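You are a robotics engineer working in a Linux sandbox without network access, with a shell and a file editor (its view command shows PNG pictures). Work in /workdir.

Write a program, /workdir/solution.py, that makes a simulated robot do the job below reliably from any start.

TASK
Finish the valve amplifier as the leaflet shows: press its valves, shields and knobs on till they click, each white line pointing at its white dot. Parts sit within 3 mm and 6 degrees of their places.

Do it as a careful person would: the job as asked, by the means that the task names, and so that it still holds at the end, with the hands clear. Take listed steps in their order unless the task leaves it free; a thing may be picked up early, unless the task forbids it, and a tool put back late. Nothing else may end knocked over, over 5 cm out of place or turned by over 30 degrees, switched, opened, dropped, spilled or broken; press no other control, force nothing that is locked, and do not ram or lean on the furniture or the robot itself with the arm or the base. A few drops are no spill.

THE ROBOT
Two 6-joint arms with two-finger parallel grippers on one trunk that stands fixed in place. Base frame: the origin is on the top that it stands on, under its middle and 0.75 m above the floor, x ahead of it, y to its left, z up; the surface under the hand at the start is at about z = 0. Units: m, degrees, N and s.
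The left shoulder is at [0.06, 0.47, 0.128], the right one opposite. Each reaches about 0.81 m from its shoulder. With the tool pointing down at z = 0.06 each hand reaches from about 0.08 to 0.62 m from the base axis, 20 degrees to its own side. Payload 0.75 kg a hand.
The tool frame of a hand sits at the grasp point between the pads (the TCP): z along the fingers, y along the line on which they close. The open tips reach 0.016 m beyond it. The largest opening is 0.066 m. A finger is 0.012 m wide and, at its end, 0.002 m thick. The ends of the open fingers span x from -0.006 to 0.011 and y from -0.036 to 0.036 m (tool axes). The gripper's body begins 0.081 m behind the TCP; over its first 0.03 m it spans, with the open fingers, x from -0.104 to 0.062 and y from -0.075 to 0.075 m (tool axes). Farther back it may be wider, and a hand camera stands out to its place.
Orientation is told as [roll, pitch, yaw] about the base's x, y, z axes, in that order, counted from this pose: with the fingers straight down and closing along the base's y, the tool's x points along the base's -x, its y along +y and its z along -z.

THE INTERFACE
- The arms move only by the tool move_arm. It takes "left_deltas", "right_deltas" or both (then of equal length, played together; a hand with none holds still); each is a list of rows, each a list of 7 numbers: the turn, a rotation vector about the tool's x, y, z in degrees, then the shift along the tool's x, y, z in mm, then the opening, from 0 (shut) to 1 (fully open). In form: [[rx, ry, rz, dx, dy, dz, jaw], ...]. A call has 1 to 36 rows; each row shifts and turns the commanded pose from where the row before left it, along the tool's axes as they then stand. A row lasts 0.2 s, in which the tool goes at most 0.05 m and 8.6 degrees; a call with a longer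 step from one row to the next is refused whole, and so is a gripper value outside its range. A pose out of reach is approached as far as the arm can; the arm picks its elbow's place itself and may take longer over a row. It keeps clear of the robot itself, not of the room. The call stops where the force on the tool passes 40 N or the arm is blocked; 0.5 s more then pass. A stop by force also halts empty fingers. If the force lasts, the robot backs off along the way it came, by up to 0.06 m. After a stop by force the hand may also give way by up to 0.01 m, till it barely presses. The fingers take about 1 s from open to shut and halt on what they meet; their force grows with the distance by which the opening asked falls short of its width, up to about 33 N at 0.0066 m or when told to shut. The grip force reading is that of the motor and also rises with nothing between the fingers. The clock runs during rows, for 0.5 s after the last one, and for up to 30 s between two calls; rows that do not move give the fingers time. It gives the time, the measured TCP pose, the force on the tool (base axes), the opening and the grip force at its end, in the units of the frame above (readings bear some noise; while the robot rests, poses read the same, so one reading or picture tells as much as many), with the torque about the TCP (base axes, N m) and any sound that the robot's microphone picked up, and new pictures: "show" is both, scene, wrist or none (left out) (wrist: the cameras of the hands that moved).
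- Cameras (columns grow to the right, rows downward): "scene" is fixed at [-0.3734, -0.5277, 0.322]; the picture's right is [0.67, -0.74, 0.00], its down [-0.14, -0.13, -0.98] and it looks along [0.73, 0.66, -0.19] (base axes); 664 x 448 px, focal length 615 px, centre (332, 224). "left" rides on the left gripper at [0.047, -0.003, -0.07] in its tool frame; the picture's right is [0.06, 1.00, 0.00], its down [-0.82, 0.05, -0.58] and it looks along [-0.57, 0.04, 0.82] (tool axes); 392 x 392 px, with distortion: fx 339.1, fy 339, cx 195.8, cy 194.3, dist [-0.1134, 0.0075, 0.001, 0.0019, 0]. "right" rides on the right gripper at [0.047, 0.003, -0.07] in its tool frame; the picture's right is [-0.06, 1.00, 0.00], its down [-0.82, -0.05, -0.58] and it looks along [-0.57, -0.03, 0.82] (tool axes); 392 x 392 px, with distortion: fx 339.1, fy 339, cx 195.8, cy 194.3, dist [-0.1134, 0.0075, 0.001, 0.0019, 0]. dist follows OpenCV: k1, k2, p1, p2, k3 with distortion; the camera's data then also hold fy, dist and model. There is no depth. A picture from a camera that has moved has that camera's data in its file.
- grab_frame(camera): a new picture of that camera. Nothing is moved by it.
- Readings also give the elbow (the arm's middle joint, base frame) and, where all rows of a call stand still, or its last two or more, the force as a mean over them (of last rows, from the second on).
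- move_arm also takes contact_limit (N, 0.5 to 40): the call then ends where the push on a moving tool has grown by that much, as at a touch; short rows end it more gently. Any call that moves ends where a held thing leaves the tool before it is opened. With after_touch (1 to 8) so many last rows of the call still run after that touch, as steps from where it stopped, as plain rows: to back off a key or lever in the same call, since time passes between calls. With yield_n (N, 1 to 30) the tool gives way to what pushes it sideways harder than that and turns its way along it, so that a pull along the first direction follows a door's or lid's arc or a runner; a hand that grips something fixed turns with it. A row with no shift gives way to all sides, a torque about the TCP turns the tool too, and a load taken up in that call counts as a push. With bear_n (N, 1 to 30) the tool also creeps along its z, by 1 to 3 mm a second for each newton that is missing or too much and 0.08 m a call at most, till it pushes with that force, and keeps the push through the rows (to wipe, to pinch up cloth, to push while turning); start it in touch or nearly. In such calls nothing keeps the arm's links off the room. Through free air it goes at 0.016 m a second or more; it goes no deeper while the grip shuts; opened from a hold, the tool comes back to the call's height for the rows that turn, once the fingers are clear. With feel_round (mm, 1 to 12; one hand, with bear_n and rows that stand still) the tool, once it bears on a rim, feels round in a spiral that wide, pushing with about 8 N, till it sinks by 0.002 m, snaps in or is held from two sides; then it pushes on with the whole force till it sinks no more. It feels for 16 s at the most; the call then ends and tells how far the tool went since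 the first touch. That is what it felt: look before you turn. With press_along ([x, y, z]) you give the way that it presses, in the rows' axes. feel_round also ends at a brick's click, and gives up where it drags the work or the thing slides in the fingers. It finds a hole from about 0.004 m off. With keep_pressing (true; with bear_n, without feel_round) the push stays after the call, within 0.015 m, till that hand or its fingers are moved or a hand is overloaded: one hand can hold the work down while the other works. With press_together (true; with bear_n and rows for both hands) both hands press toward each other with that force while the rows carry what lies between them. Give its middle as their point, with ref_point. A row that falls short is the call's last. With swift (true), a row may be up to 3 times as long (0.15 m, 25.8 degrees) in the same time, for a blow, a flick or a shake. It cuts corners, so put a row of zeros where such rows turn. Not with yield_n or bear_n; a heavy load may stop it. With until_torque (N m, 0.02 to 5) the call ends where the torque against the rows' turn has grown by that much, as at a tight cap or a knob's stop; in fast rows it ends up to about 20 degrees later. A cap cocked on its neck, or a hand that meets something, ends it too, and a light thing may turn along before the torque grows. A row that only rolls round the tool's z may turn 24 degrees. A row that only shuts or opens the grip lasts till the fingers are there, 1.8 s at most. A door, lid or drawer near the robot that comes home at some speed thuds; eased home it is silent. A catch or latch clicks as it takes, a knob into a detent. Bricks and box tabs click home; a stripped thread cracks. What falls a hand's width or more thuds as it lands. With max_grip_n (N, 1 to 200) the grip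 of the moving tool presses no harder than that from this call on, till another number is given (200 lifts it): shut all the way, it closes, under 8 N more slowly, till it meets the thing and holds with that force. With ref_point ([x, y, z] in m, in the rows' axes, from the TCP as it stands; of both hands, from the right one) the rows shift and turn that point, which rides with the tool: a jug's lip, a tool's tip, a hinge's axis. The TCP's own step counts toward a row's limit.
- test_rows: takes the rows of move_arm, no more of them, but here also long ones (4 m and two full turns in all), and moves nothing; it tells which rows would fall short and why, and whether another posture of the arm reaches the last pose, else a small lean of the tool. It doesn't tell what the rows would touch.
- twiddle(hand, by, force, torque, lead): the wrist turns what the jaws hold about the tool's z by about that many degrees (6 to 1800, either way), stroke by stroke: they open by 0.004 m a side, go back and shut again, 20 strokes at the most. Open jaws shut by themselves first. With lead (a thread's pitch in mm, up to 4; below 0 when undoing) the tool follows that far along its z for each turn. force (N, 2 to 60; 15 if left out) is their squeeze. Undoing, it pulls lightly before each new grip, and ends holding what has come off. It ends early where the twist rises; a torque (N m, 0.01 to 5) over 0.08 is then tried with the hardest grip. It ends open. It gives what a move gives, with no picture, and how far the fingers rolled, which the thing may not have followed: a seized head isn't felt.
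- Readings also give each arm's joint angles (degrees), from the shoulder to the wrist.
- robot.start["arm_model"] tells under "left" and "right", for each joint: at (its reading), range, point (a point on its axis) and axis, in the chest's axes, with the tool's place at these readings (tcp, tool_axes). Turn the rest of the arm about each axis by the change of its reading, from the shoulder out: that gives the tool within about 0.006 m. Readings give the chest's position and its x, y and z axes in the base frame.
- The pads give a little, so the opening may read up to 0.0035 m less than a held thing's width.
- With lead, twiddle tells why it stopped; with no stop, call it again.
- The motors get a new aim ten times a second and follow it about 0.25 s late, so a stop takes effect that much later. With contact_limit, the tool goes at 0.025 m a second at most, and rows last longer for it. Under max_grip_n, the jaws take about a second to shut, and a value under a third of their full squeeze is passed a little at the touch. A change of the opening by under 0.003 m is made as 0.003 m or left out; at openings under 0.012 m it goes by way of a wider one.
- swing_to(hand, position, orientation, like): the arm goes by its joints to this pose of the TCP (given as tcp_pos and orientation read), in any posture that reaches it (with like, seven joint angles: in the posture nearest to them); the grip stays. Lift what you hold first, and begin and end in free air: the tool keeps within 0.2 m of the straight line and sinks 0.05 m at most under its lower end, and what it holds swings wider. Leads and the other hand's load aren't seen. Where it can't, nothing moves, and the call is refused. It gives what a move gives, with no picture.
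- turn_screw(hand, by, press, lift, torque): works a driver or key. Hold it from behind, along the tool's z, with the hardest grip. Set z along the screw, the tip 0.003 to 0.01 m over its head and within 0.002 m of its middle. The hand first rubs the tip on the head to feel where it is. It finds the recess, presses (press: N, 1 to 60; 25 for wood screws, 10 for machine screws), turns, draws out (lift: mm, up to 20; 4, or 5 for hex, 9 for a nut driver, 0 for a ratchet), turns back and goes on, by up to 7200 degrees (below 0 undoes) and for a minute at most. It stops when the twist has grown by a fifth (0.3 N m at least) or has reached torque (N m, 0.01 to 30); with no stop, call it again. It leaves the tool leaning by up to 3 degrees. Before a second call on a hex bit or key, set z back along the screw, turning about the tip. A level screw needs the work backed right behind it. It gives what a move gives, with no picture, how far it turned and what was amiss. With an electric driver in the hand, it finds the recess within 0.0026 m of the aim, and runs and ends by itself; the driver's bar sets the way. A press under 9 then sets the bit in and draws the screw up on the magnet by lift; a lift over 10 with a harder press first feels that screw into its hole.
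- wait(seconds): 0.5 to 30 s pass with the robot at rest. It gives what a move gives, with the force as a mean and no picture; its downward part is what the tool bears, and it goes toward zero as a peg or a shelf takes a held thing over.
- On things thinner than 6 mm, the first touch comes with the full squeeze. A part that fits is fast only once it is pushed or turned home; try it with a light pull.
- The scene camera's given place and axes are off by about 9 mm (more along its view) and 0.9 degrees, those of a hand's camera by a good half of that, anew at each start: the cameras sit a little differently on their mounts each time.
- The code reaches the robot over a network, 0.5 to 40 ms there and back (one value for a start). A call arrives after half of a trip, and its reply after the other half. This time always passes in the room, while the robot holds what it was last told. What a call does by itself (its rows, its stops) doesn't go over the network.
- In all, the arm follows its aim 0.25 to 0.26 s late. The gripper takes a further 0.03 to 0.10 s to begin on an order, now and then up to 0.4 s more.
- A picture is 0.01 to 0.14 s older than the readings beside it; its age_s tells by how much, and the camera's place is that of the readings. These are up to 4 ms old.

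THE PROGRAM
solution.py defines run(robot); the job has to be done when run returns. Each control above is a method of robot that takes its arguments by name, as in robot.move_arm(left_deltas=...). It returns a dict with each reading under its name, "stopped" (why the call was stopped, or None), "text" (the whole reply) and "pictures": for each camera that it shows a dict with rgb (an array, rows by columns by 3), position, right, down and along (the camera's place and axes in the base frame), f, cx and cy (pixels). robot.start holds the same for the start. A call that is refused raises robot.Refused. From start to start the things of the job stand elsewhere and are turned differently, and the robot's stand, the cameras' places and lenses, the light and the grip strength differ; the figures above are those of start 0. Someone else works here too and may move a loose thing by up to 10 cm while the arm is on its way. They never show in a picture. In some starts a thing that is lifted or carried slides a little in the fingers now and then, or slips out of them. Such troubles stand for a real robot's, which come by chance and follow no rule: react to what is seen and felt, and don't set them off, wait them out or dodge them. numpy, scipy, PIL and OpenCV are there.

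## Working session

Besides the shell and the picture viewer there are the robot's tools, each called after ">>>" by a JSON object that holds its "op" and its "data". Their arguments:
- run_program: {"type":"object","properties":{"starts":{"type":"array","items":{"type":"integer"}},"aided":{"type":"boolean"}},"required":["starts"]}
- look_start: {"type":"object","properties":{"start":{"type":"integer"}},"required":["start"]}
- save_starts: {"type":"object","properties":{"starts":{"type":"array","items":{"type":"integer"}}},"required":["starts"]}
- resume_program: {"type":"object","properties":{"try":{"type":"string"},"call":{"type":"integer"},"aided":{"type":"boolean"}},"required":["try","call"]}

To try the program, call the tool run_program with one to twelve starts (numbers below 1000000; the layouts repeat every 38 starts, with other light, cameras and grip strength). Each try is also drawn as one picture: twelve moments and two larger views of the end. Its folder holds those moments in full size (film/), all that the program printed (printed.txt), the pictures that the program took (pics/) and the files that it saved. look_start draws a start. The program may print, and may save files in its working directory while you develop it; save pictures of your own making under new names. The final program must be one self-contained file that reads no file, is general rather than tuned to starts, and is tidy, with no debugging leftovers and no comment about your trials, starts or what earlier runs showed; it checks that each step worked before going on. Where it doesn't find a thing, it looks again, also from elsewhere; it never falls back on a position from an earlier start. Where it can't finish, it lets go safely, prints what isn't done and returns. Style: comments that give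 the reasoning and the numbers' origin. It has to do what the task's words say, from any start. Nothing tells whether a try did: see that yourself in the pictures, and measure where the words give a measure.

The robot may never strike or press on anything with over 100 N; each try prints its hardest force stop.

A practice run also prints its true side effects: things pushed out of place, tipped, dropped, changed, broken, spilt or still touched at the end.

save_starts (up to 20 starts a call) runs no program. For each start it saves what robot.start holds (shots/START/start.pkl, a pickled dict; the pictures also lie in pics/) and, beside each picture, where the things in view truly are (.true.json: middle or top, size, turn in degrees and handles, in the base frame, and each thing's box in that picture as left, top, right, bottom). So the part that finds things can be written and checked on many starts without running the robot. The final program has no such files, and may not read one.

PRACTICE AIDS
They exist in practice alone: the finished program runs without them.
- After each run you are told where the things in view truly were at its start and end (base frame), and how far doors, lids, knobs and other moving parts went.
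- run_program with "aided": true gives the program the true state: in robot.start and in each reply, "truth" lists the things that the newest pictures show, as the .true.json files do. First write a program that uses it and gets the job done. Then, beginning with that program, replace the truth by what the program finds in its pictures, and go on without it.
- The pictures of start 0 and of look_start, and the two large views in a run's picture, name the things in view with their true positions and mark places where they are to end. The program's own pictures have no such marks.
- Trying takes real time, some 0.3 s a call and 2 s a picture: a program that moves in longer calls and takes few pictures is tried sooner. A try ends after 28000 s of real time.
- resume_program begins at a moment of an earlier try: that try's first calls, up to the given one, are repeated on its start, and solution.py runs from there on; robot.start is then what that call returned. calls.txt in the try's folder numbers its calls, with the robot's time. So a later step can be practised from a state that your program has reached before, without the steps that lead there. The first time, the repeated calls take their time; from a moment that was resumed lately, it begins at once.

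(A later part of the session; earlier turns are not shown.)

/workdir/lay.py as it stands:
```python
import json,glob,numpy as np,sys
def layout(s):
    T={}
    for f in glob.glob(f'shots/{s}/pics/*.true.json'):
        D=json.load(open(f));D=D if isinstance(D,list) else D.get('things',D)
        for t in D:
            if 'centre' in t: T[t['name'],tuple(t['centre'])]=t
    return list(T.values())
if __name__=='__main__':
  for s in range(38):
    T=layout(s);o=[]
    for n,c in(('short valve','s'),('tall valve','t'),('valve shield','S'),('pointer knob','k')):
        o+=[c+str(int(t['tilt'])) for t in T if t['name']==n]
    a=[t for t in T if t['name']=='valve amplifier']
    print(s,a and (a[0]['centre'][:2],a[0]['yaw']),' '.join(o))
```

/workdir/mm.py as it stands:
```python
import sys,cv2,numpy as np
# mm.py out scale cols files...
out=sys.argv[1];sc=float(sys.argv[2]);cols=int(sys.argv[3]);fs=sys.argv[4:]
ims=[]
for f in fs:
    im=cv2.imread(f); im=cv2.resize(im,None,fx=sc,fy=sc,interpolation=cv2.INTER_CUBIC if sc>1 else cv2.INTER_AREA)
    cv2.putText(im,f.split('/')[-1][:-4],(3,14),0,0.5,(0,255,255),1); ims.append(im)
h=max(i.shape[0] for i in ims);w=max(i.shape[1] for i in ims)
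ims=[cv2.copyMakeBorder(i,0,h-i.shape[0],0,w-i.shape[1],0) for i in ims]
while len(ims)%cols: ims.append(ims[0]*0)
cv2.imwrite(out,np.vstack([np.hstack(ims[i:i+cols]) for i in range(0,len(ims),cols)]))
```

```bash
cd /workdir; cat src/f_job.py; cat x_dev.py; cat t5.py; cat dat.py
```

```text
# --------------------------------------------------------------------------- the job

# The leaflet's steps. Of the two shields the inner one goes first, while it has room on one side.
STEPS = [(SHORT, 0), (SHORT, 1), (TALL, 2), (TALL, 3), (SHIELD, 1), (SHIELD, 0), (KNOB, 0), (KNOB, 1), (KNOB, 2)]
# A spigot or a shaft finds its hole from 1.5 mm off, so tries 2 mm apart leave no gap.
SEARCH = [0 * EX] + [heading(k * 60 * DEG) * 2 * MM for k in (0, 2, 4, 1, 3, 5)] + [
    heading(k * 30 * DEG) * 3.8 * MM for k in range(12)]
PRESS_FORCES = (14, 18, 22, 26, 30, 33, 36)


class Setback(Exception):
    """A step didn't work."""


class Missing(Setback):
    """Something is no longer where it was."""


class Job:
    def __init__(self, robot):
        self.driver = Driver(robot)
        self.arms = list(self.driver.arms.values())
        self.scene = Scene(self.arms)
        self.rng = np.random.default_rng(0)
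        self.overview = []
        # The arm at work, the part in its hand and that part's pose in the tool frame.
        self.arm, self.part, self.held = self.arms[0], None, None

    # ------------------------------------------------------------------ moving

    def obstacles(self, arm):
        other, = (other for other in self.arms if other is not arm)
        return self.scene.solids(self.part) + arm_solids(other, self.driver.joints(other))

    def balls(self, arm):
        if self.part is None or arm is not self.arm:
            return hand_balls(arm.opening)
        return hand_balls(arm.opening, np.c_[self.held @ self.part.kind.skin[::3], self.part.kind.skin[::3, 0] * 0])

    def go(self, arm, q):
        """Moves through free air; False if there is no way."""
        route = find_route(self.obstacles(arm), arm, self.driver.joints(arm), q, self.balls(arm), self.rng)
        if route and not self.driver.follow(arm, route):
            raise Setback("the arm was stopped")
        return bool(route)

    def use(self, arm):
        """The arms take turns, so the other one gets out of the way."""
        if arm is not self.arm:
            self.go(self.arm, PARKED)
            self.arm = arm

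    def slide(self, tool):
        """Moves in a straight line. Gives how far the tool has come to rest from its goal."""
        start = self.driver.tool(self.arm)
        count = int(start.gap(tool)[0] / (12 * MM)) + 1
        self.driver.follow(self.arm, [self.arm.solve(start.toward(tool, (k + 1) / count)) for k in range(count)])
        return self.driver.tool(self.arm).p - tool.p

    def clear_of(self, tool, least):
        """The lowest pose on the way out of a tool pose in which the hand is in free air."""
        solids, balls, best = self.obstacles(self.arm), self.balls(self.arm), (-np.inf, tool)
        for rise in least + np.arange(0, 90, 10) * MM:
            pose = tool.shifted(way_out(tool) * rise)
            q = self.arm.reach(pose, DEG)
            if q is None:
                break
            best = max(best, (min(arm_room(solids, self.arm, q, balls), 14 * MM), pose), key=lambda option: option[0])
        return best[1]

    def approach(self, tool, least):
        above = self.clear_of(tool, least)
        if not self.go(self.arm, self.arm.solve(above)):
            raise Setback("there is no way there")

    def withdraw(self, least=20 * MM):
        self.slide(self.clear_of(self.driver.tool(self.arm), least))

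    # ------------------------------------------------------------------ looking

    def evidence(self, view):
        return Evidence(view, self.scene.boxes())

    def view_of(self, arm, target, distances, slants, merit):
        """Takes a picture from the best viewpoint that the arm can get to, if there is any."""
        options = viewpoints(self.obstacles(arm), arm, self.driver.joints(arm), target, distances, slants, merit, self.rng)
        for _, q in zip(range(6), options):
            if self.go(arm, q):
                return self.driver.look(arm)
        return None

    def find_amp(self):
        """Looks down on one part of the table after another."""
        for x, y in ((0.3, 0.05), (0.3, 0.2), (0.3, -0.1), (0.38, 0.1), (0.22, 0.0), (0.3, -0.25), (0.3, 0.35)) * 2:
            self.use(self.arms[int(y < 0)])
            view = self.view_of(self.arm, np.array([x, y, DECK]), (0.28, 0.36), (0, 25), lambda u, q: u[2])
            amp = view and search_amp(view)
            if amp:
                return flat_pose(*amp.p[:2], yaw_of(amp))
        raise Missing("the amplifier is not to be seen")

    def calibrate_arms(self):
        """Each arm looks at the amplifier from postures as different as may be."""
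        amp, sightings = self.find_amp(), []
        for arm in sorted(self.arms, key=lambda arm: arm is not self.arm):
            self.use(arm)
            postures = []

            def novelty(direction, q):
                changes = [np.linalg.norm((q - other) * [2, 2, 1.5, 1, 1.3, 0.6]) for other in postures]
                return min(changes, default=direction[2]) - (q[2] < 30 * DEG)

            for _ in range(16):
                view = self.view_of(arm, amp @ np.array([0, -30 * MM, DECK]), (0.17, 0.3), (0, 38), novelty)
                if not view:
                    continue
                postures.append(view.q)
                seen, marks, _ = track_amp(view, amp, 20 * MM)
                if len(marks) < 12:
                    seen, marks, _ = track_amp(view, search_amp(view) or amp, 3 * MM)
                if len(marks) >= 12:
                    sightings.append((view, view.camera.inv() @ seen))
                    amp, misses = calibrate(self.arms, amp, sightings)
                    if sum(view.arm is arm and miss < 1.5 * MM for (view, _), miss in zip(sightings, misses)) >= 9:
                        break
        self.scene.amp = amp

    def sweep(self, arm, targets):
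        """Four views of each target, from sides as different as may be."""
        self.use(arm)
        evidences = []
        for target in targets:
            sides = []
            for _ in range(4):
                view = self.view_of(arm, target, (0.28, 0.34), (0, 35),
                                    lambda u, q: min((angle_between(u, side) for side in sides), default=4 * u[2]))
                if view:
                    sides.append(view.camera.p - target)
                    evidences.append(view)
        return evidences

    def survey(self):
        """Finds the boards, the leaflet and all parts that are still loose."""
        scene, rng, y = self.scene, self.rng, self.scene.amp.p[1]
        scene.parts = [part for part in scene.parts if part.fitted]
        scene.valve_board = scene.knob_board = scene.leaflet = None
        views = []
        for arm in sorted(self.arms, key=lambda arm: arm is not self.arm):
            sign = np.sign(arm.shoulder[1])
            views += self.sweep(arm, [np.array([x, y + sign * out, 20 * MM])
                                      for x, out in ((0.2, 0.17), (0.4, 0.17), (0.42, 0.35), (0.2, 0.35))])
        evidences = [self.evidence(view) for view in views]
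        scene.valve_board = find_flat(VALVE_BOARD, evidences, (0.12, y + 0.1), (0.48, y + 0.4), (0, np.pi), rng)[0]
        scene.knob_board = find_flat(KNOB_BOARD, evidences, (0.12, y - 0.4), (0.48, y - 0.1), (0, np.pi), rng)[0]
        scene.leaflet = find_flat(LEAFLET, evidences, (0.48, y - 0.22), (0.68, y + 0.22), (-2, -1.15), rng)[0]
        self.overview = [self.evidence(view) for view in views]
        scene.clutter = []
        left, right = ([e for e in self.overview if e.view.arm is arm] for arm in self.arms)
        find_parts(VALVES, left, scene, (0.08, y + 0.05), (0.54, y + 0.45), rng)
        find_parts((SHIELD, KNOB), right, scene, (0.08, y - 0.42), (0.54, y - 0.05), rng)
        scene.fence()

    def bare(self, points):
        """Whether the table at these points has its own colour, so that nothing lies there."""
        tints = []
        for evidence in self.overview:
            tint = evidence.picture - evidence.picture.mean(-1, keepdims=True)
            tint = np.linalg.norm(sample(tint, evidence.pixels(points)) - np.median(tint[::8, ::8], (0, 1)), axis=-1)
            tints.append(np.where(evidence.shows(points), tint, np.nan))
        shown = np.isfinite(tints).sum(0)
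        return np.all((shown >= 2) & (2 * np.sum(np.array(tints) < 0.25, 0) > shown))

    def examine(self, part):
        """Close views tell just how a part lies, which end is its top and where its white line is."""
        kind, others = part.kind, [other for other in self.scene.parts if other is not part]
        screens = self.scene.boxes() + [other.solid() for other in others]
        axis, start = part.pose.R[:, 2], self.rng.uniform(0, 7)
        if part.upright():
            wishes = [heading(start + k * 90 * DEG) * 0.7 + UP * 0.7 for k in (0, 1, 2, 3, 0.5, 1.5, 2.5, 3.5)]
        else:
            ends, across = unit(axis - axis * UP), unit(np.cross(axis, UP))
            wishes = [ends + UP * 0.6, across + UP * 2, -ends + UP * 0.6, -across + UP * 2] * 2
        self.use(self.arms[int(part.pose.p[1] < 0)])
        evidences = []
        for count, wish in enumerate(wishes, 1):
            def merit(direction, q):
                sight = room(screens, part.pose.p + direction * np.arange(20, 140, 10)[:, None] * MM).min()
                return 3 * direction @ unit(wish) + 100 * min(sight - 8 * MM, 0)

            view = self.view_of(self.arm, part.pose.p, (0.15, 0.22), (10, 62), merit)
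            evidences += [self.evidence(view)] if view else []
            if count >= 4 and len(evidences) >= 2 and refit(part, evidences, others, self.rng):
                break
        if len(evidences) < 2 or part.quality < 0.02:
            raise Missing(f"a {kind.name} is not where it was")
        part.examined = True

    def look_at_held(self):
        """Measures the part in the hand. Gives the picture."""
        view = self.driver.look(self.arm)
        if view.width < 5 * MM:
            raise Missing(f"a {self.part.kind.name} has slipped out")
        return view

    # ------------------------------------------------------------------ handling

    def take(self, part, grip):
        driver, arm, kind = self.driver, self.arm, part.kind
        driver.set_opening(arm, grip_opening(kind, grip))
        self.approach(part.pose @ grip_poses(grip), 25 * MM)
        others = [other for other in self.scene.parts if other is not part]
        pose, quality = aligned(kind, part.pose, self.evidence(driver.look(arm)), 3 * MM, others)
        self.note("pre", part, pose, quality)
        tool = pose @ grip_poses(grip)
        driver.settle(arm, tool.shifted(way_out(tool) * ((driver.tool(arm).p - tool.p) @ way_out(tool))), 1 * MM, 2)
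        part.examined = False
        for height in (12 * MM, 0):
            if self.slide(tool.shifted(way_out(tool) * height)) @ way_out(tool) > 4 * MM:
                raise Setback(f"the fingers met something beside a {kind.name}")
        driver.settle(arm, tool, 0.8 * MM, 2)
        driver.set_opening(arm, 0)
        if abs(driver.width(arm) + 1.5 * MM - grip_width(kind, grip)) > 4 * MM:
            driver.set_opening(arm, grip_opening(kind, grip))
            raise Setback(f"the fingers missed a {kind.name}")
        # The pads draw the part into their middle.
        held = driver.tool(arm).inv() @ pose
        self.part, self.held = part, Pose(axes_from(held.R[:, 2] * [1, 0, 1], held.R[:, 0]), held.p * [1, 0, 1])
        self.withdraw(25 * MM)
        self.look_at_held()

    def lower(self, pose, entry):
        """Lowers the part into or onto something. Where it stays behind it has met a rim, and is tried anew
        a little to one side."""
        def tool(height, offset):
            return pose.shifted(UP * height + offset) @ self.held.inv()

        height = entry + 4 * MM
        for offset in SEARCH:
            self.driver.settle(self.arm, tool(height, offset))
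            while True:
                aim = max(height - 9 * MM, 0)
                height = aim + self.slide(tool(aim, offset))[2]
                self.note("low", aim, height, offset)
                if height < 5 * MM:
                    return
                if height > aim + 3 * MM:
                    break
            height += 3 * MM if height > entry - 2.5 * MM or entry > 20 * MM else entry + 3 * MM - height
            self.slide(tool(height, offset))
        raise Setback(f"a {self.part.kind.name} doesn't go in")

    def lean(self, force):
        """Pushes straight down from where the tool is."""
        arm, q = self.arm, self.driver.joints(self.arm)
        self.driver.play(arm, [q + arm.sag(q) + arm.trim + arm.wind_up(q, np.r_[-UP * force, 0, 0, 0])] * 4)

    def press(self):
        """Pushes ever harder till the part clicks."""
        for force in PRESS_FORCES:
            if "snap" not in self.driver.heard:
                self.lean(force)
                self.note("press", force)
        return "snap" in self.driver.heard

    def put(self, place, opening):
        driver, arm, part = self.driver, self.arm, self.part
        costs, _ = place.costs([arm], self.scene.solids(part), place.rolled() @ self.held.inv(), opening)
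        pose = place.rolled()[np.argmin(costs[0] + place.onward)]
        self.approach(pose @ self.held.inv(), place.entry + 8 * MM)
        self.slide(pose.shifted(UP * (place.entry + 8 * MM)) @ self.held.inv())
        view = self.look_at_held()
        if place.final:
            amp, marks, _ = track_amp(view, self.scene.amp, 3 * MM)
            self.note("amp", amp, marks, pose)
        driver.heard = ""
        if place.entry:
            self.lower(pose, place.entry)
        else:
            driver.settle(arm, pose.shifted(UP * 5 * MM) @ self.held.inv())
            self.slide(pose.shifted(UP * -1.5 * MM) @ self.held.inv())
        if place.final:
            part.fitted = self.press()
        # Let go under load, the soft arm would jump.
        self.lean(0)
        part.pose, part.lined, self.part = pose, False, None
        driver.set_opening(arm, opening)
        self.withdraw()

    # ------------------------------------------------------------------ deciding

    def plan(self, part, goal, now=True):
        """Stops are weighed only if the way without them is poor."""
        scene, stops, plans = self.scene, [], []
        for level in range(3):
            if level == 1:
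                stops = free_holes(scene, part) if part.kind in VALVES else level_places(scene, part, True, self.bare, self.rng)
            elif level == 2:
                stops += level_places(scene, part, False, self.bare, self.rng)
            plan = plan_move(self.arms, scene.solids(part), part, goal, stops, self.rng, now)
            if plan.cost < 5.5 + level * 4:
                break
        return plan

    def advance(self, kind, index):
        """Makes one move toward fitting a part."""
        goal, plans = goal_place(self.scene.amp, kind, index), []
        loose = [part for part in self.scene.parts if part.kind is kind and not part.fitted]
        if not loose:
            raise Missing(f"no {kind.name} is to be seen")
        for part in sorted(loose, key=lambda part: -part.pose.R[2, 2]):
            if not part.examined:
                self.examine(part)
            plans.append(self.plan(part, goal))
            if plans[-1].room > 2 * MM:
                break
        plan = min(plans, key=lambda plan: plan.cost)
        self.note("plan", plan)
        if plan.room < -4 * MM:
            raise Setback(f"the hand can't get at a {kind.name}")
        self.use(plan.arm)
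        self.take(plan.part, plan.grip)
        self.put(plan.place, grip_opening(kind, plan.grip))
        self.driver.set_opening(self.arm, FULL_OPENING)
        return plan.part.fitted

    def note(self, *things):
        pass

    def work(self):
        for arm in self.arms:
            self.go(arm, PARKED)
        self.calibrate_arms()
        self.survey()
        for kind, index in STEPS:
            for _ in range(5):
                if self.advance(kind, index):
                    break
        self.go(self.arm, PARKED)


def run(robot):
    Job(robot).work()


import sys,pickle,time,traceback
np.set_printoptions(precision=2,suppress=True,linewidth=200)
NAMES={'short valve':'short valve','tall valve':'tall valve','shield':'valve shield','knob':'pointer knob'}
class Dev(Job):
    def __init__(s,robot):
        super().__init__(robot);s.V=[];s.L=[];s.T={};s.G=None;s.tag='cal';s.t0=time.process_time();s.truth=[]
        look=s.driver.look
        def mylook(arm):
            v=look(arm);v.n=len(s.V);s.truth=s.driver.reply.get('truth',[])
            for t in s.truth:
                if t['name']=='valve amplifier': s.T['amp']=t
            s.V.append(dict(side=v.arm.side,q=v.q,width=v.width,tag=s.tag,truth=[t for t in s.truth if t['name'] in NAMES.values()],part=s.part and s.part.kind.name,held=s.part and (s.held.R,s.held.p),
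                 parts=[(p.kind.name,p.pose.R,p.pose.p) for p in s.scene.parts],
                 pic=dict(jpg=cv2.imencode('.png',v.rgb.astype(np.uint8))[1],f=v.focal[0],fy=v.focal[1],cx=v.centre[0],cy=v.centre[1],dist=v.dist)))
            return v
        s.driver.look=mylook;s.M=[];follow=s.driver.follow;s.f=open('log.txt','w')
        def myfollow(arm,path,**o):
            q0=s.driver.joints(arm);tr=arm.trim.copy();t0=s.driver.reply['clock'];ok=follow(arm,path,**o)
            s.M.append(dict(side=arm.side,q0=q0,path=np.array(path),trim=tr,q1=s.driver.joints(arm),ok=ok,t0=t0,t1=s.driver.reply['clock'],who=sys._getframe(1).f_code.co_name,who2=sys._getframe(2).f_code.co_name,F=s.driver.load(arm),held=s.part is not None));return ok
        s.driver.follow=myfollow
    def P(s,*a): print('%4.0f %3d'%(s.driver.reply['clock'],len(s.V)),*a,flush=True,file=s.f)
    def cmp(s,kind,pose,line=True):
        T=[t for t in s.truth if t['name']==NAMES[kind.name]]
        if not T or s.G is None: return ''
        t=min(T,key=lambda t:np.linalg.norm(s.G@np.array(t['centre'])-pose.p));o='err%s tilt %.0f/%d'%(((pose.p-s.G@np.array(t['centre']))/MM).round(1),np.arccos(pose.R[2,2].clip(-1,1))/DEG,t['tilt'])
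        if line and t['tilt']<15 and kind is not SHIELD: o+=' yaw %.1f'%(wrapped(yaw_of(pose)-yaw_of(s.G)-(t['yaw']-(135 if kind is KNOB else 90))*DEG)/DEG)
        return o
    def calibrate_arms(s):
        super().calibrate_arms();t=s.T.get('amp');s.P('cal',s.scene.amp.p,'cpu %.0f'%(time.process_time()-s.t0))
        if t: s.G=s.scene.amp@flat_pose(*t['centre'][:2],t['yaw']*DEG).inv()
    def survey(s):
        s.tag='survey';super().survey();s.P('survey',' '.join('%s%.0f'%(p.kind.name[:3],np.arccos(p.pose.R[2,2].clip(-1,1))/DEG) for p in s.scene.parts),'cpu %.0f'%(time.process_time()-s.t0))
    def examine(s,part):
        s.tag='examine';n=len(s.V)
        try: super().examine(part)
        finally: s.P('examine',part.kind.name,(part.pose.p/MM).round(),'n',len(s.V)-n,'q %.2f flip %.0f'%(getattr(part,'quality',0),getattr(part,'margin',0)),getattr(part,'line',None) and np.array(part.line[1:]),s.cmp(part.kind,part.pose))
    def look_at_held(s):
        s.tag='held';v=super().look_at_held();s.P('  held w%.1f'%(v.width/MM),s.cmp(s.part.kind,v.tool@s.held),getattr(s,'info',''));return v
    def press(s):
        s.tag='in';v=s.driver.look(s.arm);s.acc.append('['+s.cmp(s.part.kind,v.tool@s.held)+']');r=super().press()
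        s.tag='pressed';v=s.driver.look(s.arm);s.acc.append('['+s.cmp(s.part.kind,v.tool@s.held)+']');return r
    def withdraw(s,*a):
        if s.part: s.tag='closed';v=s.driver.look(s.arm);s.P('  closed',s.cmp(s.part.kind,v.tool@s.held))
        super().withdraw(*a)
    def take(s,part,grip):
        s.tag='pre';super().take(part,grip)
    def put(s,place,opening):
        part=s.part;s.acc=[]
        try: super().put(place,opening)
        finally: s.P('  ',' '.join(s.acc))
        s.tag='after';s.driver.look(s.arm);s.P('  put',s.cmp(part.kind,part.pose,place.final),'FITTED' if part.fitted else 'NOT FITTED' if place.final else '')
    def note(s,w,*a):
        if w=='plan':
            p=a[0];g=p.grip
            s.P('plan',p.part.kind.name,'NONE' if g is None else '%s c%.1f r%.1f h%.0f b%.0f p%.0f roll%.0f g%.1f > %s %s'%(p.arm.side,p.cost,p.room/MM,(g[0]+p.part.kind.length/2)/MM,g[1]/MM,g[2]/DEG,g[3]/DEG,g[4]/MM,'GOAL' if p.place.final else 'UP' if p.place.pose.R[2,2]>.9 else 'LIE',(p.place.pose.p/MM).round()),'cpu %.0f'%(time.process_time()-s.t0))
        elif w=='pre': s.P('  pre shift',(a[1].p-a[0].pose.p)/MM,'q %.2f'%a[2])
        elif w=='low': s.acc.append('%.0f:%.1f'%(a[0]/MM,a[1]/MM))
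        elif w=='press': s.acc.append('F%d:%.0fN'%(a[0],s.driver.load(s.arm)[2]))
        elif w=='amp': s.P('  amp',len(a[1]),(a[0]@s.scene.amp.local(a[2].p)-a[2].p)/MM)
        else: s.P(w,*a)
    def dump(s):
        sc=s.scene;f=lambda p:p and (p.R,p.p)
        pickle.dump(dict(arms={a.side:dict(a.__dict__,command=None,nominal_mount=f(a.nominal_mount)) for a in s.arms},amp=f(sc.amp),G=f(s.G),V=s.V,M=s.M,flats=[f(p) for p in(sc.valve_board,sc.knob_board,sc.leaflet)]),open('log.pkl','wb'))
def run(robot):
    j=Dev(robot)
    try: j.work()
    except Exception: j.P(traceback.format_exc()[-700:])
    j.dump();print('END fitted',sum(p.fitted for p in j.scene.parts),'cpu %.0f'%(time.process_time()-j.t0))
import sys,resource
exec(open('dat.py').read())
rng=np.random.default_rng(0);out={}
for s in list(FILES)[int(sys.argv[1])::2]:
    arms,amp,V,P,T=data(s);sc=Scene(arms.values());sc.amp=amp;t0=time.process_time();V=[v for v in V if v.tag=='survey'];y=amp.p[1];N={t['name']:t for t in T};o=[]
    ev=lambda V:[Evidence(v,sc.boxes()) for v in V];L,R=([v for v in V if v.arm.side==x] for x in SIDES)
    sc.leaflet=find_flat(LEAFLET,ev(L[4:8]+R[4:8]),(.48,y-.22),(.68,y+.22),(-2,-1.15),rng)
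    sc.valve_board=find_flat(VALVE_BOARD,ev(L[:8]),(.12,y+.1),(.48,y+.4),(0,np.pi),rng)
    sc.knob_board=find_flat(KNOB_BOARD,ev(R[:8]),(.12,y-.4),(.48,y-.1),(0,np.pi),rng);t1=time.process_time()
    for p,n in((sc.leaflet,'amplifier leaflet'),(sc.valve_board,'valve board'),(sc.knob_board,'knob board')): o.append('%.0f'%(np.linalg.norm((p.p-N[n]['c'])[:2])/MM) if p else 'NONE')
    sc.clutter=[]
    find_parts((SHORT,TALL),ev(L),sc,(.08,y+.05,0),(.54,y+.45,.008),rng)
    find_parts((SHIELD,KNOB),ev(R),sc,(.08,y-.42,0),(.54,y-.05,.008),rng)
    for p in sc.parts:
        t=min([t for t in P if SH[t['name']] is p.kind],key=lambda t:np.linalg.norm(t['c']-p.pose.p));d=np.linalg.norm(t['c']-p.pose.p)/MM;tl=np.arccos(p.pose.R[2,2])/DEG
        o.append('%s%s%.2f'%(p.kind.name[:2],'' if d<4 and abs(tl-t['tilt'])<8 else '!!(%.0f,%.0f,%d)'%(d,tl,t['tilt']),p.score[1]))
    print(s,'%.0f+%.0fs'%(t1-t0,time.process_time()-t1),[k.name for k in sc.missing()] or '',' '.join(o),flush=True)
exec(open('side.py').read())
FILES={int(f.split('start')[1].split('/')[0]):f for f in sorted(glob.glob('runs/02[23]_start*/data.pkl'))}
def data(s):
    D=pickle.load(open(FILES[s],'rb'));arms=aload(D['arms']);amp=Pose(*D['amp']);V=[]
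    if '022_' in FILES[s] or '023_' in FILES[s]:
        for a in arms.values(): a.errors=a.errors+np.eye(17)[8]*0.0007
    for v in D['V']:
        w=vload(arms,v);w.tag=v['tag'];V.append(w)
    t=[t for t in D['truth'] if t['name']=='valve amplifier'][0]
    G=amp@flat_pose(*t['centre'][:2],t['yaw']*DEG).inv()
    for t in D['truth']+D['P']: t['c']=G@np.array(t['centre']) if 'centre' in t else None
    return arms,amp,V,D['P'],D['truth']
def crop(v,p,half=0.06,n=240):
    z=unit(p-v.camera.p);R=axes_from(z,v.camera.R[:,0]);g=p+square(n,2*half/n)@R.T
    return np.clip(cv2.remap(v.rgb,v.project(g).astype(np.float32),None,cv2.INTER_CUBIC),0,255).astype(np.uint8)
SH={'short valve':SHORT,'tall valve':TALL,'valve shield':SHIELD,'pointer knob':KNOB}
def overlay(v,sh,p,a,half,n=240):
    im=crop(v,p,half,n);R=axes_from(unit(p-v.camera.p),v.camera.R[:,0]);eye=unit(v.camera.p-p);F=sh.frames(a[None],eye[None])[0]
    k=int(round(np.arcsin(np.clip(F[:,2]@eye,-1,1))/(5*DEG)))+18;L=sh.lines@F.T+p;Q=(L-v.camera.p)@R;uv=Q[...,:2]/Q[...,2:]*np.linalg.norm(p-v.camera.p)/(2*half/n)+(n-1)/2
    for w,l in zip(sh.weights[k],uv):
        if w: cv2.circle(im,tuple((l.mean(0)*16).astype(int)),14,(0,255,0),-1,cv2.LINE_AA,4)
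    return im
def mosaic(E,grid):
    A=np.array([np.where(e.shows(grid)[...,None],np.exp(sample(e.picture,e.pixels(grid)))-LOGC,np.nan) for e in E if e.shows(grid[::8,::8]).any()])
    import warnings;warnings.simplefilter('ignore');return np.clip(np.nan_to_num(np.nanmedian(A,0)),0,255).astype(np.uint8)
def scene(s,arms,amp):
    sc=Scene(arms.values());sc.amp=amp;F={**pickle.load(open('flat0.pkl','rb')),**pickle.load(open('flat1.pkl','rb'))}
    sc.valve_board,sc.knob_board,sc.leaflet=(Pose(*F[s,n]) for n in('valve board','knob board','amplifier leaflet'));sc.clutter=[];return sc
def evcrop(e,p,half=0.06,n=200):
    R=axes_from(unit(p-e.camera.p),e.camera.R[:,0]);g=p+square(n,2*half/n)@R.T;m=sample(e.edges,e.pixels(g))
    hsv=np.dstack([(np.arctan2(m[...,1],m[...,0])/DEG%360)/2,np.full((n,n),200),np.clip(np.hypot(m[...,0],m[...,1])*220,0,255)]).astype(np.uint8)
    t=(sample(e.cues,e.pixels(g))[...,:3]*255).astype(np.uint8)
    return [crop(e.view,p,half,n),cv2.cvtColor(hsv,cv2.COLOR_HSV2RGB),t]
```

```bash
cd /workdir; python3 lay.py 2>&1 | head -50; cat lg.py; cat ed.py; cat mk.sh; ls runs | tail -20
```

```text
0 ([0.272, 0.054], -92.0) s92 s0 t91 t0 S90 S90 k0 k0 k0
1 ([0.305, 0.05], -90.0) s92 s92 t0 t34 S102 S90 k0 k88 k0
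2 ([0.313, 0.022], -180.0) s92 s105 t91 t91 S0 S90 k88 k0 k0
3 ([0.345, 0.069], -87.0) s0 s0 t91 t0 S0 S90 k0 k88 k0
4 ([0.306, 0.058], -19.0) s0 s0 t0 t0 S0 S0 k0 k0 k88
5 ([0.305, 0.05], -90.0) s92 s92 t91 t91 S89 S81 k27 k88
6 ([0.279, 0.046], 5.0) s92 s0 t91 t91 S90 S90 k0 k0 k0
7 ([0.272, 0.005], -4.0) s92 s92 t0 t91 S90 S90 k88 k0 k0
8 ([0.305, 0.15], -90.0) s92 s31 t91 t90 S100 S0 k0 k88 k0
9 ([0.321, 0.062], 86.0) s92 s0 t90 t0 S0 S90 k0 k0 k0
10 ([0.305, 0.05], -90.0) s0 s0 t91 t91 S91 S102 k0 k0 k0
11 ([0.276, 0.06], 13.0) s92 s0 t0 t0 S90 S90 k0 k0 k0
12 ([0.305, -0.05], -90.0) s0 s29 t0 t91 S90 S90 k0 k0 k0
13 ([0.305, 0.05], -90.0) s0 s0 t91 t91 S90 S101 k0 k0 k0
14 ([0.305, 0.05], -90.0) s92 s92 t0 t0 S0 S90 k0 k26 k0
15 ([0.317, 0.046], 98.0) s92 s92 t0 t0 S0 S82 k0 k0 k0
16 ([0.271, 0.098], 177.0) s92 s92 t0 t91 S90 S90 k25 k0 k0
17 ([0.305, 0.05], -90.0) s0 s92 t91 t91 S90 S100 k0 k0 k0
18 ([0.355, 0.032], -89.0) s92 s92 t91 t48 S0 S91 k0 k0 k0
19 ([0.305, -0.05], -90.0) s92 s0 t0 t90 S89 S89 k0 k0 k33
20 ([0.311, 0.041], -89.0) s0 s47 t0 t91 S91 S90 k0 k0 k0
21 ([0.305, 0.05], -90.0) s92 s0 t91 t34 S90 S91 k0 k0 k0
22 ([0.314, 0.048], 2.0) s92 s92 t91 t0 S0 S89 k0 k0 k88
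23 ([0.268, -0.026], -89.0) s0 s0 t91 t91 S90 S90 k0 k0 k0
24 ([0.307, 0.037], -174.0) s92 s0 t91 t0 S0 S91 k34 k0
25 ([0.312, 0.071], 1.0) s0 s0 t0 t0 S90 S90 k0 k0 k0
26 ([0.32, 0.02], -92.0) s92 s0 t0 t0 S90 S90 k0 k0 k0
27 ([0.305, -0.05], -90.0) s91 s92 t91 t91 S90 S102 k0 k31
28 ([0.305, 0.05], -90.0) s0 s91 t0 t91 S91 S91 k0 k88 k0
29 ([0.305, 0.05], -90.0) s92 s34 t0 t91 S91 S91 k0 k0 k0
30 ([0.351, 0.06], 92.0) s92 s91 t0 t0 S89 S0 k0 k88 k0
31 ([0.301, 0.107], -16.0) s92 s0 t0 t0 S90 S90 k0 k0 k0
32 ([0.32, 0.076], -87.0) s0 s92 t91 t0 S90 S0 k0 k0 k0
33 ([0.299, 0.068], -91.0) s0 s105 t0 t0 S91 S90 k0 k0 k0
34 ([0.307, 0.074], -10.0) s0 s0 t91 t0 S0 S90 k0 k0 k0
35 ([0.305, 0.05], -90.0) s0 s91 t0 t0 S89 S89 k0 k0 k0
36 ([0.305, 0.163], -85.0) s92 s0 t91 t0 S0 S90 k0 k0 k0
37 ([0.337, 0.037], -91.0) s0 s0 t0 t90 S0 S90 k0 k0 k0
exec(open('dat.py').read())
KN={k.name:k for k in SH.values()}
def logs(run): return {int(f.split('start')[1].split('/')[0]):f for f in sorted(glob.glob('runs/%03d_start*/log.pkl'%run))}
def log(f):
    D=pickle.load(open(f,'rb'));arms=aload(D['arms']);sc=Scene(arms.values());P=lambda x:x and Pose(*x)
    sc.amp=P(D['amp']);sc.valve_board,sc.knob_board,sc.leaflet=map(P,D['flats']);sc.clutter=[];G=P(D['G']);V=[]
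    for n,d in enumerate(D['V']):
        v=View(arms[d['side']],d['q'],dict(d['pic'],rgb=cv2.imdecode(d['pic']['jpg'],1)),d['width']);v.n=n+1;v.tag=d['tag'];v.kind=KN.get(d['part']);v.held=P(d['held']);v.truth=d['truth'];v.G=G
        v.parts=[]
        for k,R,p in d['parts']: q=Part(KN[k],p,R[:,2]);q.pose=Pose(R,p);v.parts.append(q)
        V.append(v)
    return arms,sc,V
def draw(v,kind,pose,sc=1):
    im=cv2.resize(np.clip(255*(v.rgb/255)**.7,0,255).astype(np.uint8),None,fx=sc,fy=sc,interpolation=cv2.INTER_CUBIC);eye=unit(v.camera.p-pose.p);F=kind.frames(pose.R[None,:,2],eye[None])[0]
    k=int(round(np.arcsin(np.clip(F[:,2]@eye,-1,1))/(5*DEG)))+18;uv=(v.project(kind.lines.mean(1)@F.T+pose.p)+.5)*sc-.5
    for w,l in zip(kind.weights[k],uv):
        if w: cv2.circle(im,tuple((l*16).astype(int)),20,(0,255,0),-1,cv2.LINE_AA,4)
    if kind is not SHIELD:
        for l in (v.project(pose@kind.line[::2])+.5)*sc-.5: cv2.circle(im,tuple((l*16).astype(int)),20,(0,120,255),-1,cv2.LINE_AA,4)
    cv2.putText(im,str(v.n),(4,14),0,.5,(255,255,0),1);return im
def tr(v,kind,pose):
    T=[t for t in v.truth if SH[t['name']] is kind]
    if not T: return None
    t=min(T,key=lambda t:np.linalg.norm(v.G@np.array(t['centre'])-pose.p));return v.G@np.array(t['centre']),t['tilt'],yaw_of(v.G)+(t['yaw']-(135 if kind is KNOB else 90))*DEG
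def sub(f,a,b,n=1):
    f='/workdir/src/'+[x for x in __import__('os').listdir('/workdir/src') if x.startswith(f)][0] if len(f)==1 else f
    s=open(f).read();assert s.count(a)>=1,(f,a);assert n==0 or s.count(a)==1,('many',f,a);open(f,'w').write(s.replace(a,b))
def cut(f,a,b,new):
    f='/workdir/src/'+[x for x in __import__('os').listdir('/workdir/src') if x.startswith(f)][0] if len(f)==1 else f
    s=open(f).read();i=s.index(a);j=s.index(b,i+1) if b else len(s);open(f,'w').write(s[:i]+new+s[j:])
cat src/*.py x_dev.py > solution.py; python3 -c "import solution"
023_start12
023_start14
023_start18
023_start19
023_start2
023_start20
023_start27
023_start5
023_start7
023_start8
023_start9
024_start25
024_start37
024_start4
025_start0
025_start11
025_start26
025_start3
025_start31
025_start9
```

>>> {"op": "look_start", "data": {"start": 10}}

```text
clock: 0.0
left_tcp_pos: [0.3214, 0.1456, 0.2415]
left_orientation: [0.7, 0.5, -0.3]
left_ft_force: [0.2, -0.6, 0.7]
left_ft_torque: [0.01, 0.01, -0.01]
left_width: 0.066
left_grip_force: 0.1
left_joint angles: [51.1, 12.1, 0.0, 71.7, 0.0, 97.1, 50.8]
left_elbow: [0.1358, 0.3761, 0.4091]
right_tcp_pos: [0.3242, -0.1381, 0.2412]
right_orientation: [-0.6, 0.6, 0.4]
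right_ft_force: [-0.5, -0.3, 0.1]
right_ft_torque: [0.03, 0.02, 0.03]
right_width: 0.066
right_grip_force: 0.0
right_joint angles: [51.4, 13.7, 0.0, 69.5, 0.2, 97.7, 51.0]
right_elbow: [0.1412, -0.369, 0.405]
chest position: [0.0, -0.0, 0.1279]
chest axes: [[1.0, 0.0004, 0.0], [-0.0004, 1.0, 0.0], [0.0, 0.0, 1.0]]
pictures: runs/026_start10/pics/000_scene.png, runs/026_start10/pics/000_right.png, runs/026_start10/pics/000_left.png
```

```bash
cd /workdir; python3 mm.py v/a.png 1 3 runs/026_start10/pics/000_scene.png runs/026_start10/pics/000_left.png runs/026_start10/pics/000_right.png; cat runs/024_start37/log.txt | head -80
```

```text
cat: runs/024_start37/log.txt: No such file or directory
```

View /workdir/v/a.png

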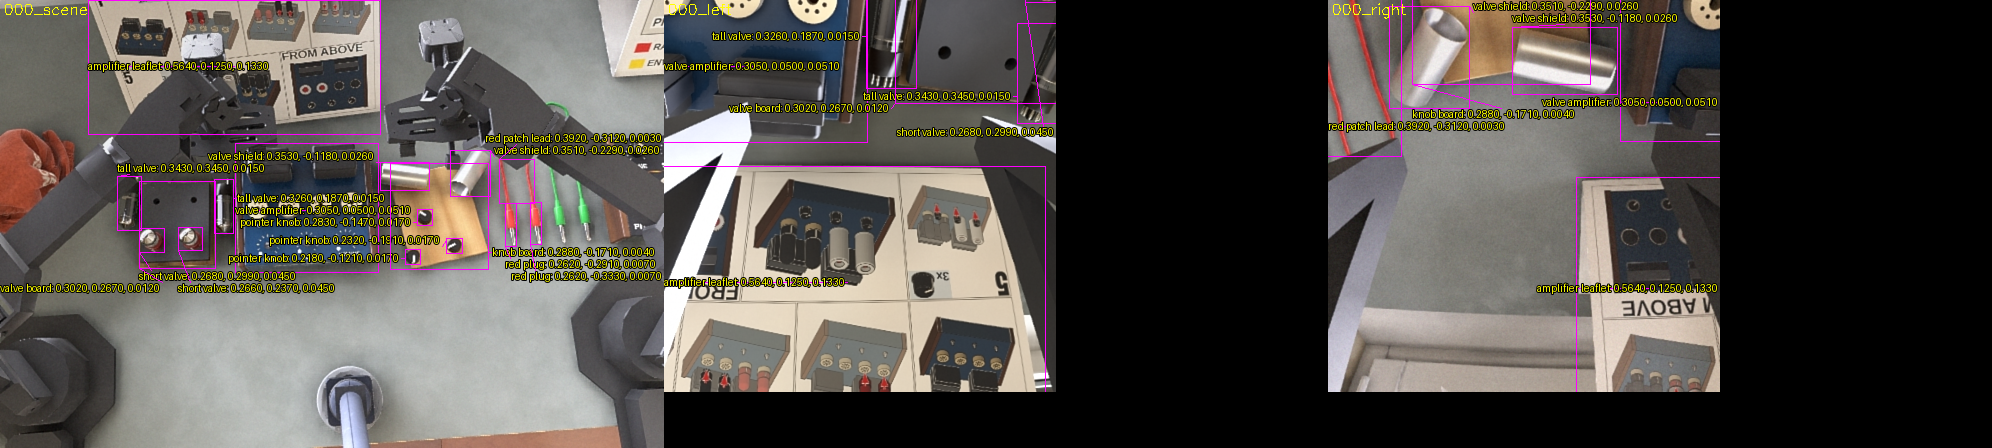

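```bash
cd /workdir; ls runs/025_start3 runs/024_start37; cat runs/025_start3/log.txt | cut -c1-260 | head -60; sed -n 1,60p runs/024_start37/printed.txt | cut -c1-220
```

```text
runs/024_start37:
calls.txt
film
film.png
log.pkl
pics
printed.txt
solution.py

runs/025_start3:
calls.txt
film
film.png
log.pkl
log.txt
pics
printed.txt
solution.py
 172  19 cal [0.35 0.07 0.  ] cpu 18
 334  51 survey sho1 sho0 tal1 tal91 shi91 shi0 kno0 kno90 kno4 cpu 143
 357  55 examine short valve [261. 234.  45.] n 4 q 0.28 flip 424 [2.   0.34 0.03] err[ 0.2  0.4 -0.3] tilt 0/0 yaw 2.0
 357  55 plan short valve left c0.0 r5.4 h40 b6 p-0 roll180 g5.4 > GOAL [340. 143.  86.] cpu 149
 370  56   pre shift [-0.71 -0.14 -0.25] q 0.23
 383  57   closed err[-0.5  0.2 -0.5] tilt 0/0 yaw 2.0
 386  58   held w26.2 err[-0.7  0.3  1. ] tilt 0/0 yaw 1.9 
 392  59   held w26.1 err[-0.9  0.3  1. ] tilt 0/0 yaw 1.7 
 392  59   amp 3 [0.19 0.16 0.2 ]
 417  61    8:6.8 0:1.5 [err[-0.2  0.7  0.5] tilt 0/0 yaw 2.0] F14:15N F18:20N F22:23N F26:28N [err[-0.6 -0.1  0.3] tilt 0/0 yaw 2.0]
 418  62   put err[ 0.1 -0.2  0. ] tilt 0/0 yaw 2.0 FITTED
 444  66 examine short valve [261. 296.  44.] n 4 q 0.28 flip 350 [2.   0.2  0.01] err[ 0.   0.8 -0.7] tilt 0/0 yaw 2.4
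 444  66 plan short valve left c0.0 r5.5 h51 b8 p-0 roll180 g8.0 > GOAL [343.  93.  86.] cpu 155
 454  67   pre shift [-0.36 -0.75 -0.13] q 0.25
 468  68   closed err[-0.4 -0.  -0.7] tilt 0/0 yaw 2.4
 470  69   held w26.1 err[-0.3  0.1  0.2] tilt 0/0 yaw 2.5 
 478  70   held w26.1 err[0.4 0.2 0. ] tilt 0/0 yaw 2.9 
 478  70   amp 4 [0.4  0.38 0.06]
 497  72    8:8.1 0:0.6 [err[-0.4 -0.1 -0.3] tilt 0/0 yaw 3.0] F14:16N F18:19N F22:24N F26:24N [err[-0.3 -0.1 -0.5] tilt 0/0 yaw 3.0]
 498  73   put err[-0.3 -0.1  0. ] tilt 0/0 yaw 3.0 FITTED
 522  77 examine tall valve [331. 234.  58.] n 4 q 0.30 flip 521 [ 1.    0.37 -0.  ] err[-0.2  0.5  0. ] tilt 0/0 yaw -0.4
 522  77 plan tall valve left c0.0 r5.7 h54 b11 p0 roll180 g5.7 > GOAL [346.  42.  99.] cpu 164
 535  78   pre shift [0.07 0.15 0.02] q 0.19
 545  79   closed err[-0.   0.3  0.3] tilt 0/0 yaw -0.4
 548  80   held w26.9 err[-0.1  0.1 -0.1] tilt 0/0 yaw -0.5 
 557  81   held w26.9 err[0.3 0.6 0.2] tilt 0/0 yaw -0.2 
 557  81   amp 4 [0.48 0.38 0.11]
 581  83    8:8.6 0:1.5 [err[0.1 0.2 0.5] tilt 0/0 yaw -6.9] F14:13N F18:16N F22:23N [err[-0.3  0.   0.2] tilt 0/0 yaw -7.9]
 582  84   put err[-0.6 -0.1  0. ] tilt 0/0 yaw -8.0 FITTED
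 612  88 examine tall valve [355. 359.  16.] n 4 q 0.20 flip 474 None err[0.2 0.3 0.7] tilt 90/91
 612  88 plan tall valve left c6.7 r4.1 h78 b8 p-52 roll85 g4.9 > UP [331. 234.  57.] cpu 178
 626  89   pre shift [-0.28  0.3  -0.09] q 0.21
 639  90   closed err[-1.2  0.1  0.6] tilt 90/90
 642  91   held w26.9 err[-0.8  0.8  0.9] tilt 90/91 
 651  92   held w26.9 err[-0.  0.  2.] tilt 1/1 yaw 117.4 
 667  92    8:6.4 0:2.3
 668  93   put err[ 0.8  0.4 -0.5] tilt 0/0 
 698  97 examine tall valve [330. 234.  58.] n 4 q 0.26 flip 533 [ 2.    0.42 -0.  ] err[0.4 0.6 0.1] tilt 0/0 yaw -0.4
 698  97 plan tall valve left c0.1 r4.9 h76 b7 p-6 roll175 g5.1 > GOAL [349.  -7.  99.] cpu 186
 718  98   pre shift [ 0.14 -0.22 -0.07] q 0.30
 731  99   closed err[ 0.5  0.3 -0.1] tilt 0/0 yaw -0.4
 734 100   held w26.8 err[0.3 0.4 0.3] tilt 0/0 yaw -0.4 
 749 101   held w26.7 err[-0.1  0.4  0.7] tilt 0/0 yaw -4.0 
 749 101   amp 0 [0. 0. 0.]
 773 103    8:4.7 [err[-0.3  0.3  0.9] tilt 0/0 yaw -4.0] F14:10N F18:18N F22:20N F26:27N [err[-0.4  0.5  0.4] tilt 0/0 yaw -3.9]
 774 104   put err[-0.1 -0.   0. ] tilt 0/0 yaw -4.0 FITTED
 808 108 examine shield [ 350. -112.   46.] n 4 q 0.37 flip 234 None err[-0.   0.7  0.2] tilt 0/0
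 808 108 plan shield left c0.8 r5.3 h34 b4 p-22 roll297 g5.3 > GOAL [343.  93.  88.] cpu 197
 823 109   pre shift [-0.07 -0.69  0.3 ] q 0.23
 831 109 Traceback (most recent call last):
  File "solution.py", line 1711, in run
    try: j.work()
         ~~~~~~^^
  File "solution.py", line 1637, in work
    if self.advance(kind, index):
       ~~~~~~~~~~~~^^^^^^^^^^^^^
  File "solution.py", line 1622, in advance
    self.take(plan.part, plan.grip)
    ~~~~~~~~~^^^^^^^^^^^^^^^^^^^^^^
  File "solution.py", line 1691, in take
 176  19 cal [0.33 0.04 0.  ] cpu 18
 334  51 survey tal0 sho0 sho0 tal90 shi0 shi91 kno2 kno4 kno1 cpu 112
 410  57 examine short valve [260. 296.  44.] n 6 q 0.33 flip 750 [2.   0.16 0.02] err[-0.2  0.2 -1.2] tilt 0/0 yaw 2.5
 410  57 plan short valve left c0.0 r7.7 h41 b2 p-0 roll180 g7.7 > GOAL [335. 111.  86.] cpu 121
 420  58   pre shift [-0.85 -0.2  -0.32] q 0.24
 430  59   held w27.9 err[-0.6  0.4 -0.9] tilt 0/0 yaw 2.6 
 435  60   held w27.9 err[-0.8 -0.1 -1.5] tilt 0/0 yaw 2.1 
 435  60   amp 3 [-0.18  0.21  0.03]
 454  60    8:7.2 0:-0.5 F14:14N F18:19N F22:22N F26:29N
 455  61   put err[0.3 0.  0. ] tilt 0/0 yaw 3.0 FITTED
 480  65 examine short valve [259. 234.  44.] n 4 q 0.30 flip 460 [ 1.    0.38 -0.  ] err[-0.4  0.4 -1.1] tilt 0/0 yaw 2.3
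 480  65 plan short valve left c0.0 r5.5 h47 b8 p0 roll181 g5.7 > GOAL [333.  61.  86.] cpu 128
 488  66   pre shift [2.74 0.14 1.03] q 0.21
 498  67   held w26.2 err[ 3.1 -0.   0.8] tilt 0/0 yaw 2.2 
 505  68   held w26.2 err[2.7 0.8 0.6] tilt 0/0 yaw 2.1 
 505  68   amp 4 [-0.08  0.28  0.06]
 534  68    8:12.7 7:8.0 0:1.3 F14:14N F18:16N F22:22N F26:25N
 535  69   put err[0.4 0.  0. ] tilt 0/0 yaw 2.0 FITTED
 558  73 examine tall valve [329. 296.  57.] n 4 q 0.32 flip 480 [ 1.    0.39 -0.01] err[-0.   0.3 -1.1] tilt 0/0 yaw 0.5
 558  73 plan tall valve left c0.0 r5.2 h50 b5 p0 roll180 g6.1 > GOAL [332.  10.  99.] cpu 136
 566  74   pre shift [0.   0.15 0.01] q 0.26
 576  75   held w26.8 err[-0.2  0.  -0.8] tilt 0/0 yaw 0.6 
 584  76   held w26.8 err[-0.1  0.4  0. ] tilt 0/0 yaw 0.9 
 584  76   amp 4 [ 0.1   0.16 -0.1 ]
 603  76    8:9.1 0:2.5 F14:16N F18:20N F22:23N
 604  77   put err[0.5 0.  0. ] tilt 0/0 yaw 1.0 FITTED
 630  81 examine tall valve [440. 243.  15.] n 4 q 0.24 flip 388 None err[ 0.1  0.1 -0.4] tilt 90/90
 630  81 plan tall valve left c7.0 r4.2 h53 b8 p59 roll90 g7.2 > UP [329. 296.  57.] cpu 148
 648  82   pre shift [-0.37  0.23  0.3 ] q 0.19
 658  83   held w26.8 err[-0.3  0.1  0.1] tilt 91/91 
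 668  84   held w26.8 err[ 0.6  0.5 -0.2] tilt 0/0 yaw -135.6 
 682  84    8:7.4 0:-0.2
 682  85   put err[-0.7  0.3 -0.5] tilt 0/0 
 705  89 examine tall valve [329. 295.  57.] n 4 q 0.30 flip 475 [2.   0.51 0.01] err[-0.4 -0.2 -1.1] tilt 0/0 yaw -0.2
 705  89 plan tall valve left c0.2 r4.8 h79 b7 p-9 roll146 g5.3 > GOAL [331. -39.  99.] cpu 154
 717  90   pre shift [-0.   -0.15  0.03] q 0.14
 724  91   held w26.6 err[-0.3  0.3 -0.8] tilt 0/0 yaw -0.1 
 736  92   held w26.6 err[ 0.9 -0.2 -0.7] tilt 1/1 yaw -0.0 
 736  92   amp 0 [0. 0. 0.]
 754  92    8:3.8 F14:14N F18:19N F22:24N
 755  93   put err[0.7 0.  0. ] tilt 0/0 yaw 0.0 FITTED
 787  97 examine shield [ 343. -128.   46.] n 4 q 0.32 flip 241 None err[1.1 0.6 0.1] tilt 0/0
 787  97 plan shield right c0.4 r5.5 h50 b0 p16 roll-7 g5.5 > GOAL [333.  61.  88.] cpu 166
 795  98   pre shift [ 0.15 -0.07  0.03] q 0.25
 808  99   held w35.6 err[1.7 0.8 0.1] tilt 1/1 
 819 100   held w35.6 err[ 0.3 -0.2  0.5] tilt 0/0 
 819 100   amp 12 [-0.05  0.28  0.02]
 844 100    65:56.9 48:43.8 35:31.6 23:18.8 10:7.3 0:1.8 F14:13N F18:16N F22:19N F26:21N
 845 101   put err[ 0.4  0.  -1. ] tilt 0/0 FITTED
 868 105 examine shield [ 371. -206.   26.] n 4 q 0.31 flip 106 None err[0.7 0.3 0. ] tilt 89/89
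 868 105 plan shield right c6.2 r5.0 h59 b4 p-52 roll94 g5.0 > UP [172. 160.  38.] cpu 183
 889 106   pre shift [-0.07  0.22 -0.04] q 0.24
 902 107   held w35.0 err[0.7 0.1 0.7] tilt 89/90 
 914 108   held w35.0 err[0.1 0.5 0.6] tilt 0/1 
 927 108    
 927 109   put err[ 0.4 -0.2  0. ] tilt 0/0 
 964 113 examine shield [172. 160.  38.] n 4 q 0.36 flip 318 None err[ 0.2 -0.1  0.5] tilt 0/0
 964 113 plan shield left c0.1 r5.4 h47 b4 p6 roll21 g8.4 > GOAL [335. 111.  88.] cpu 192
 970 114   pre shift [0.44 0.5  0.18] q 0.24
 983 115   held w35.2 err[ 0.4 -0.5  1.1] tilt 0/0 
```

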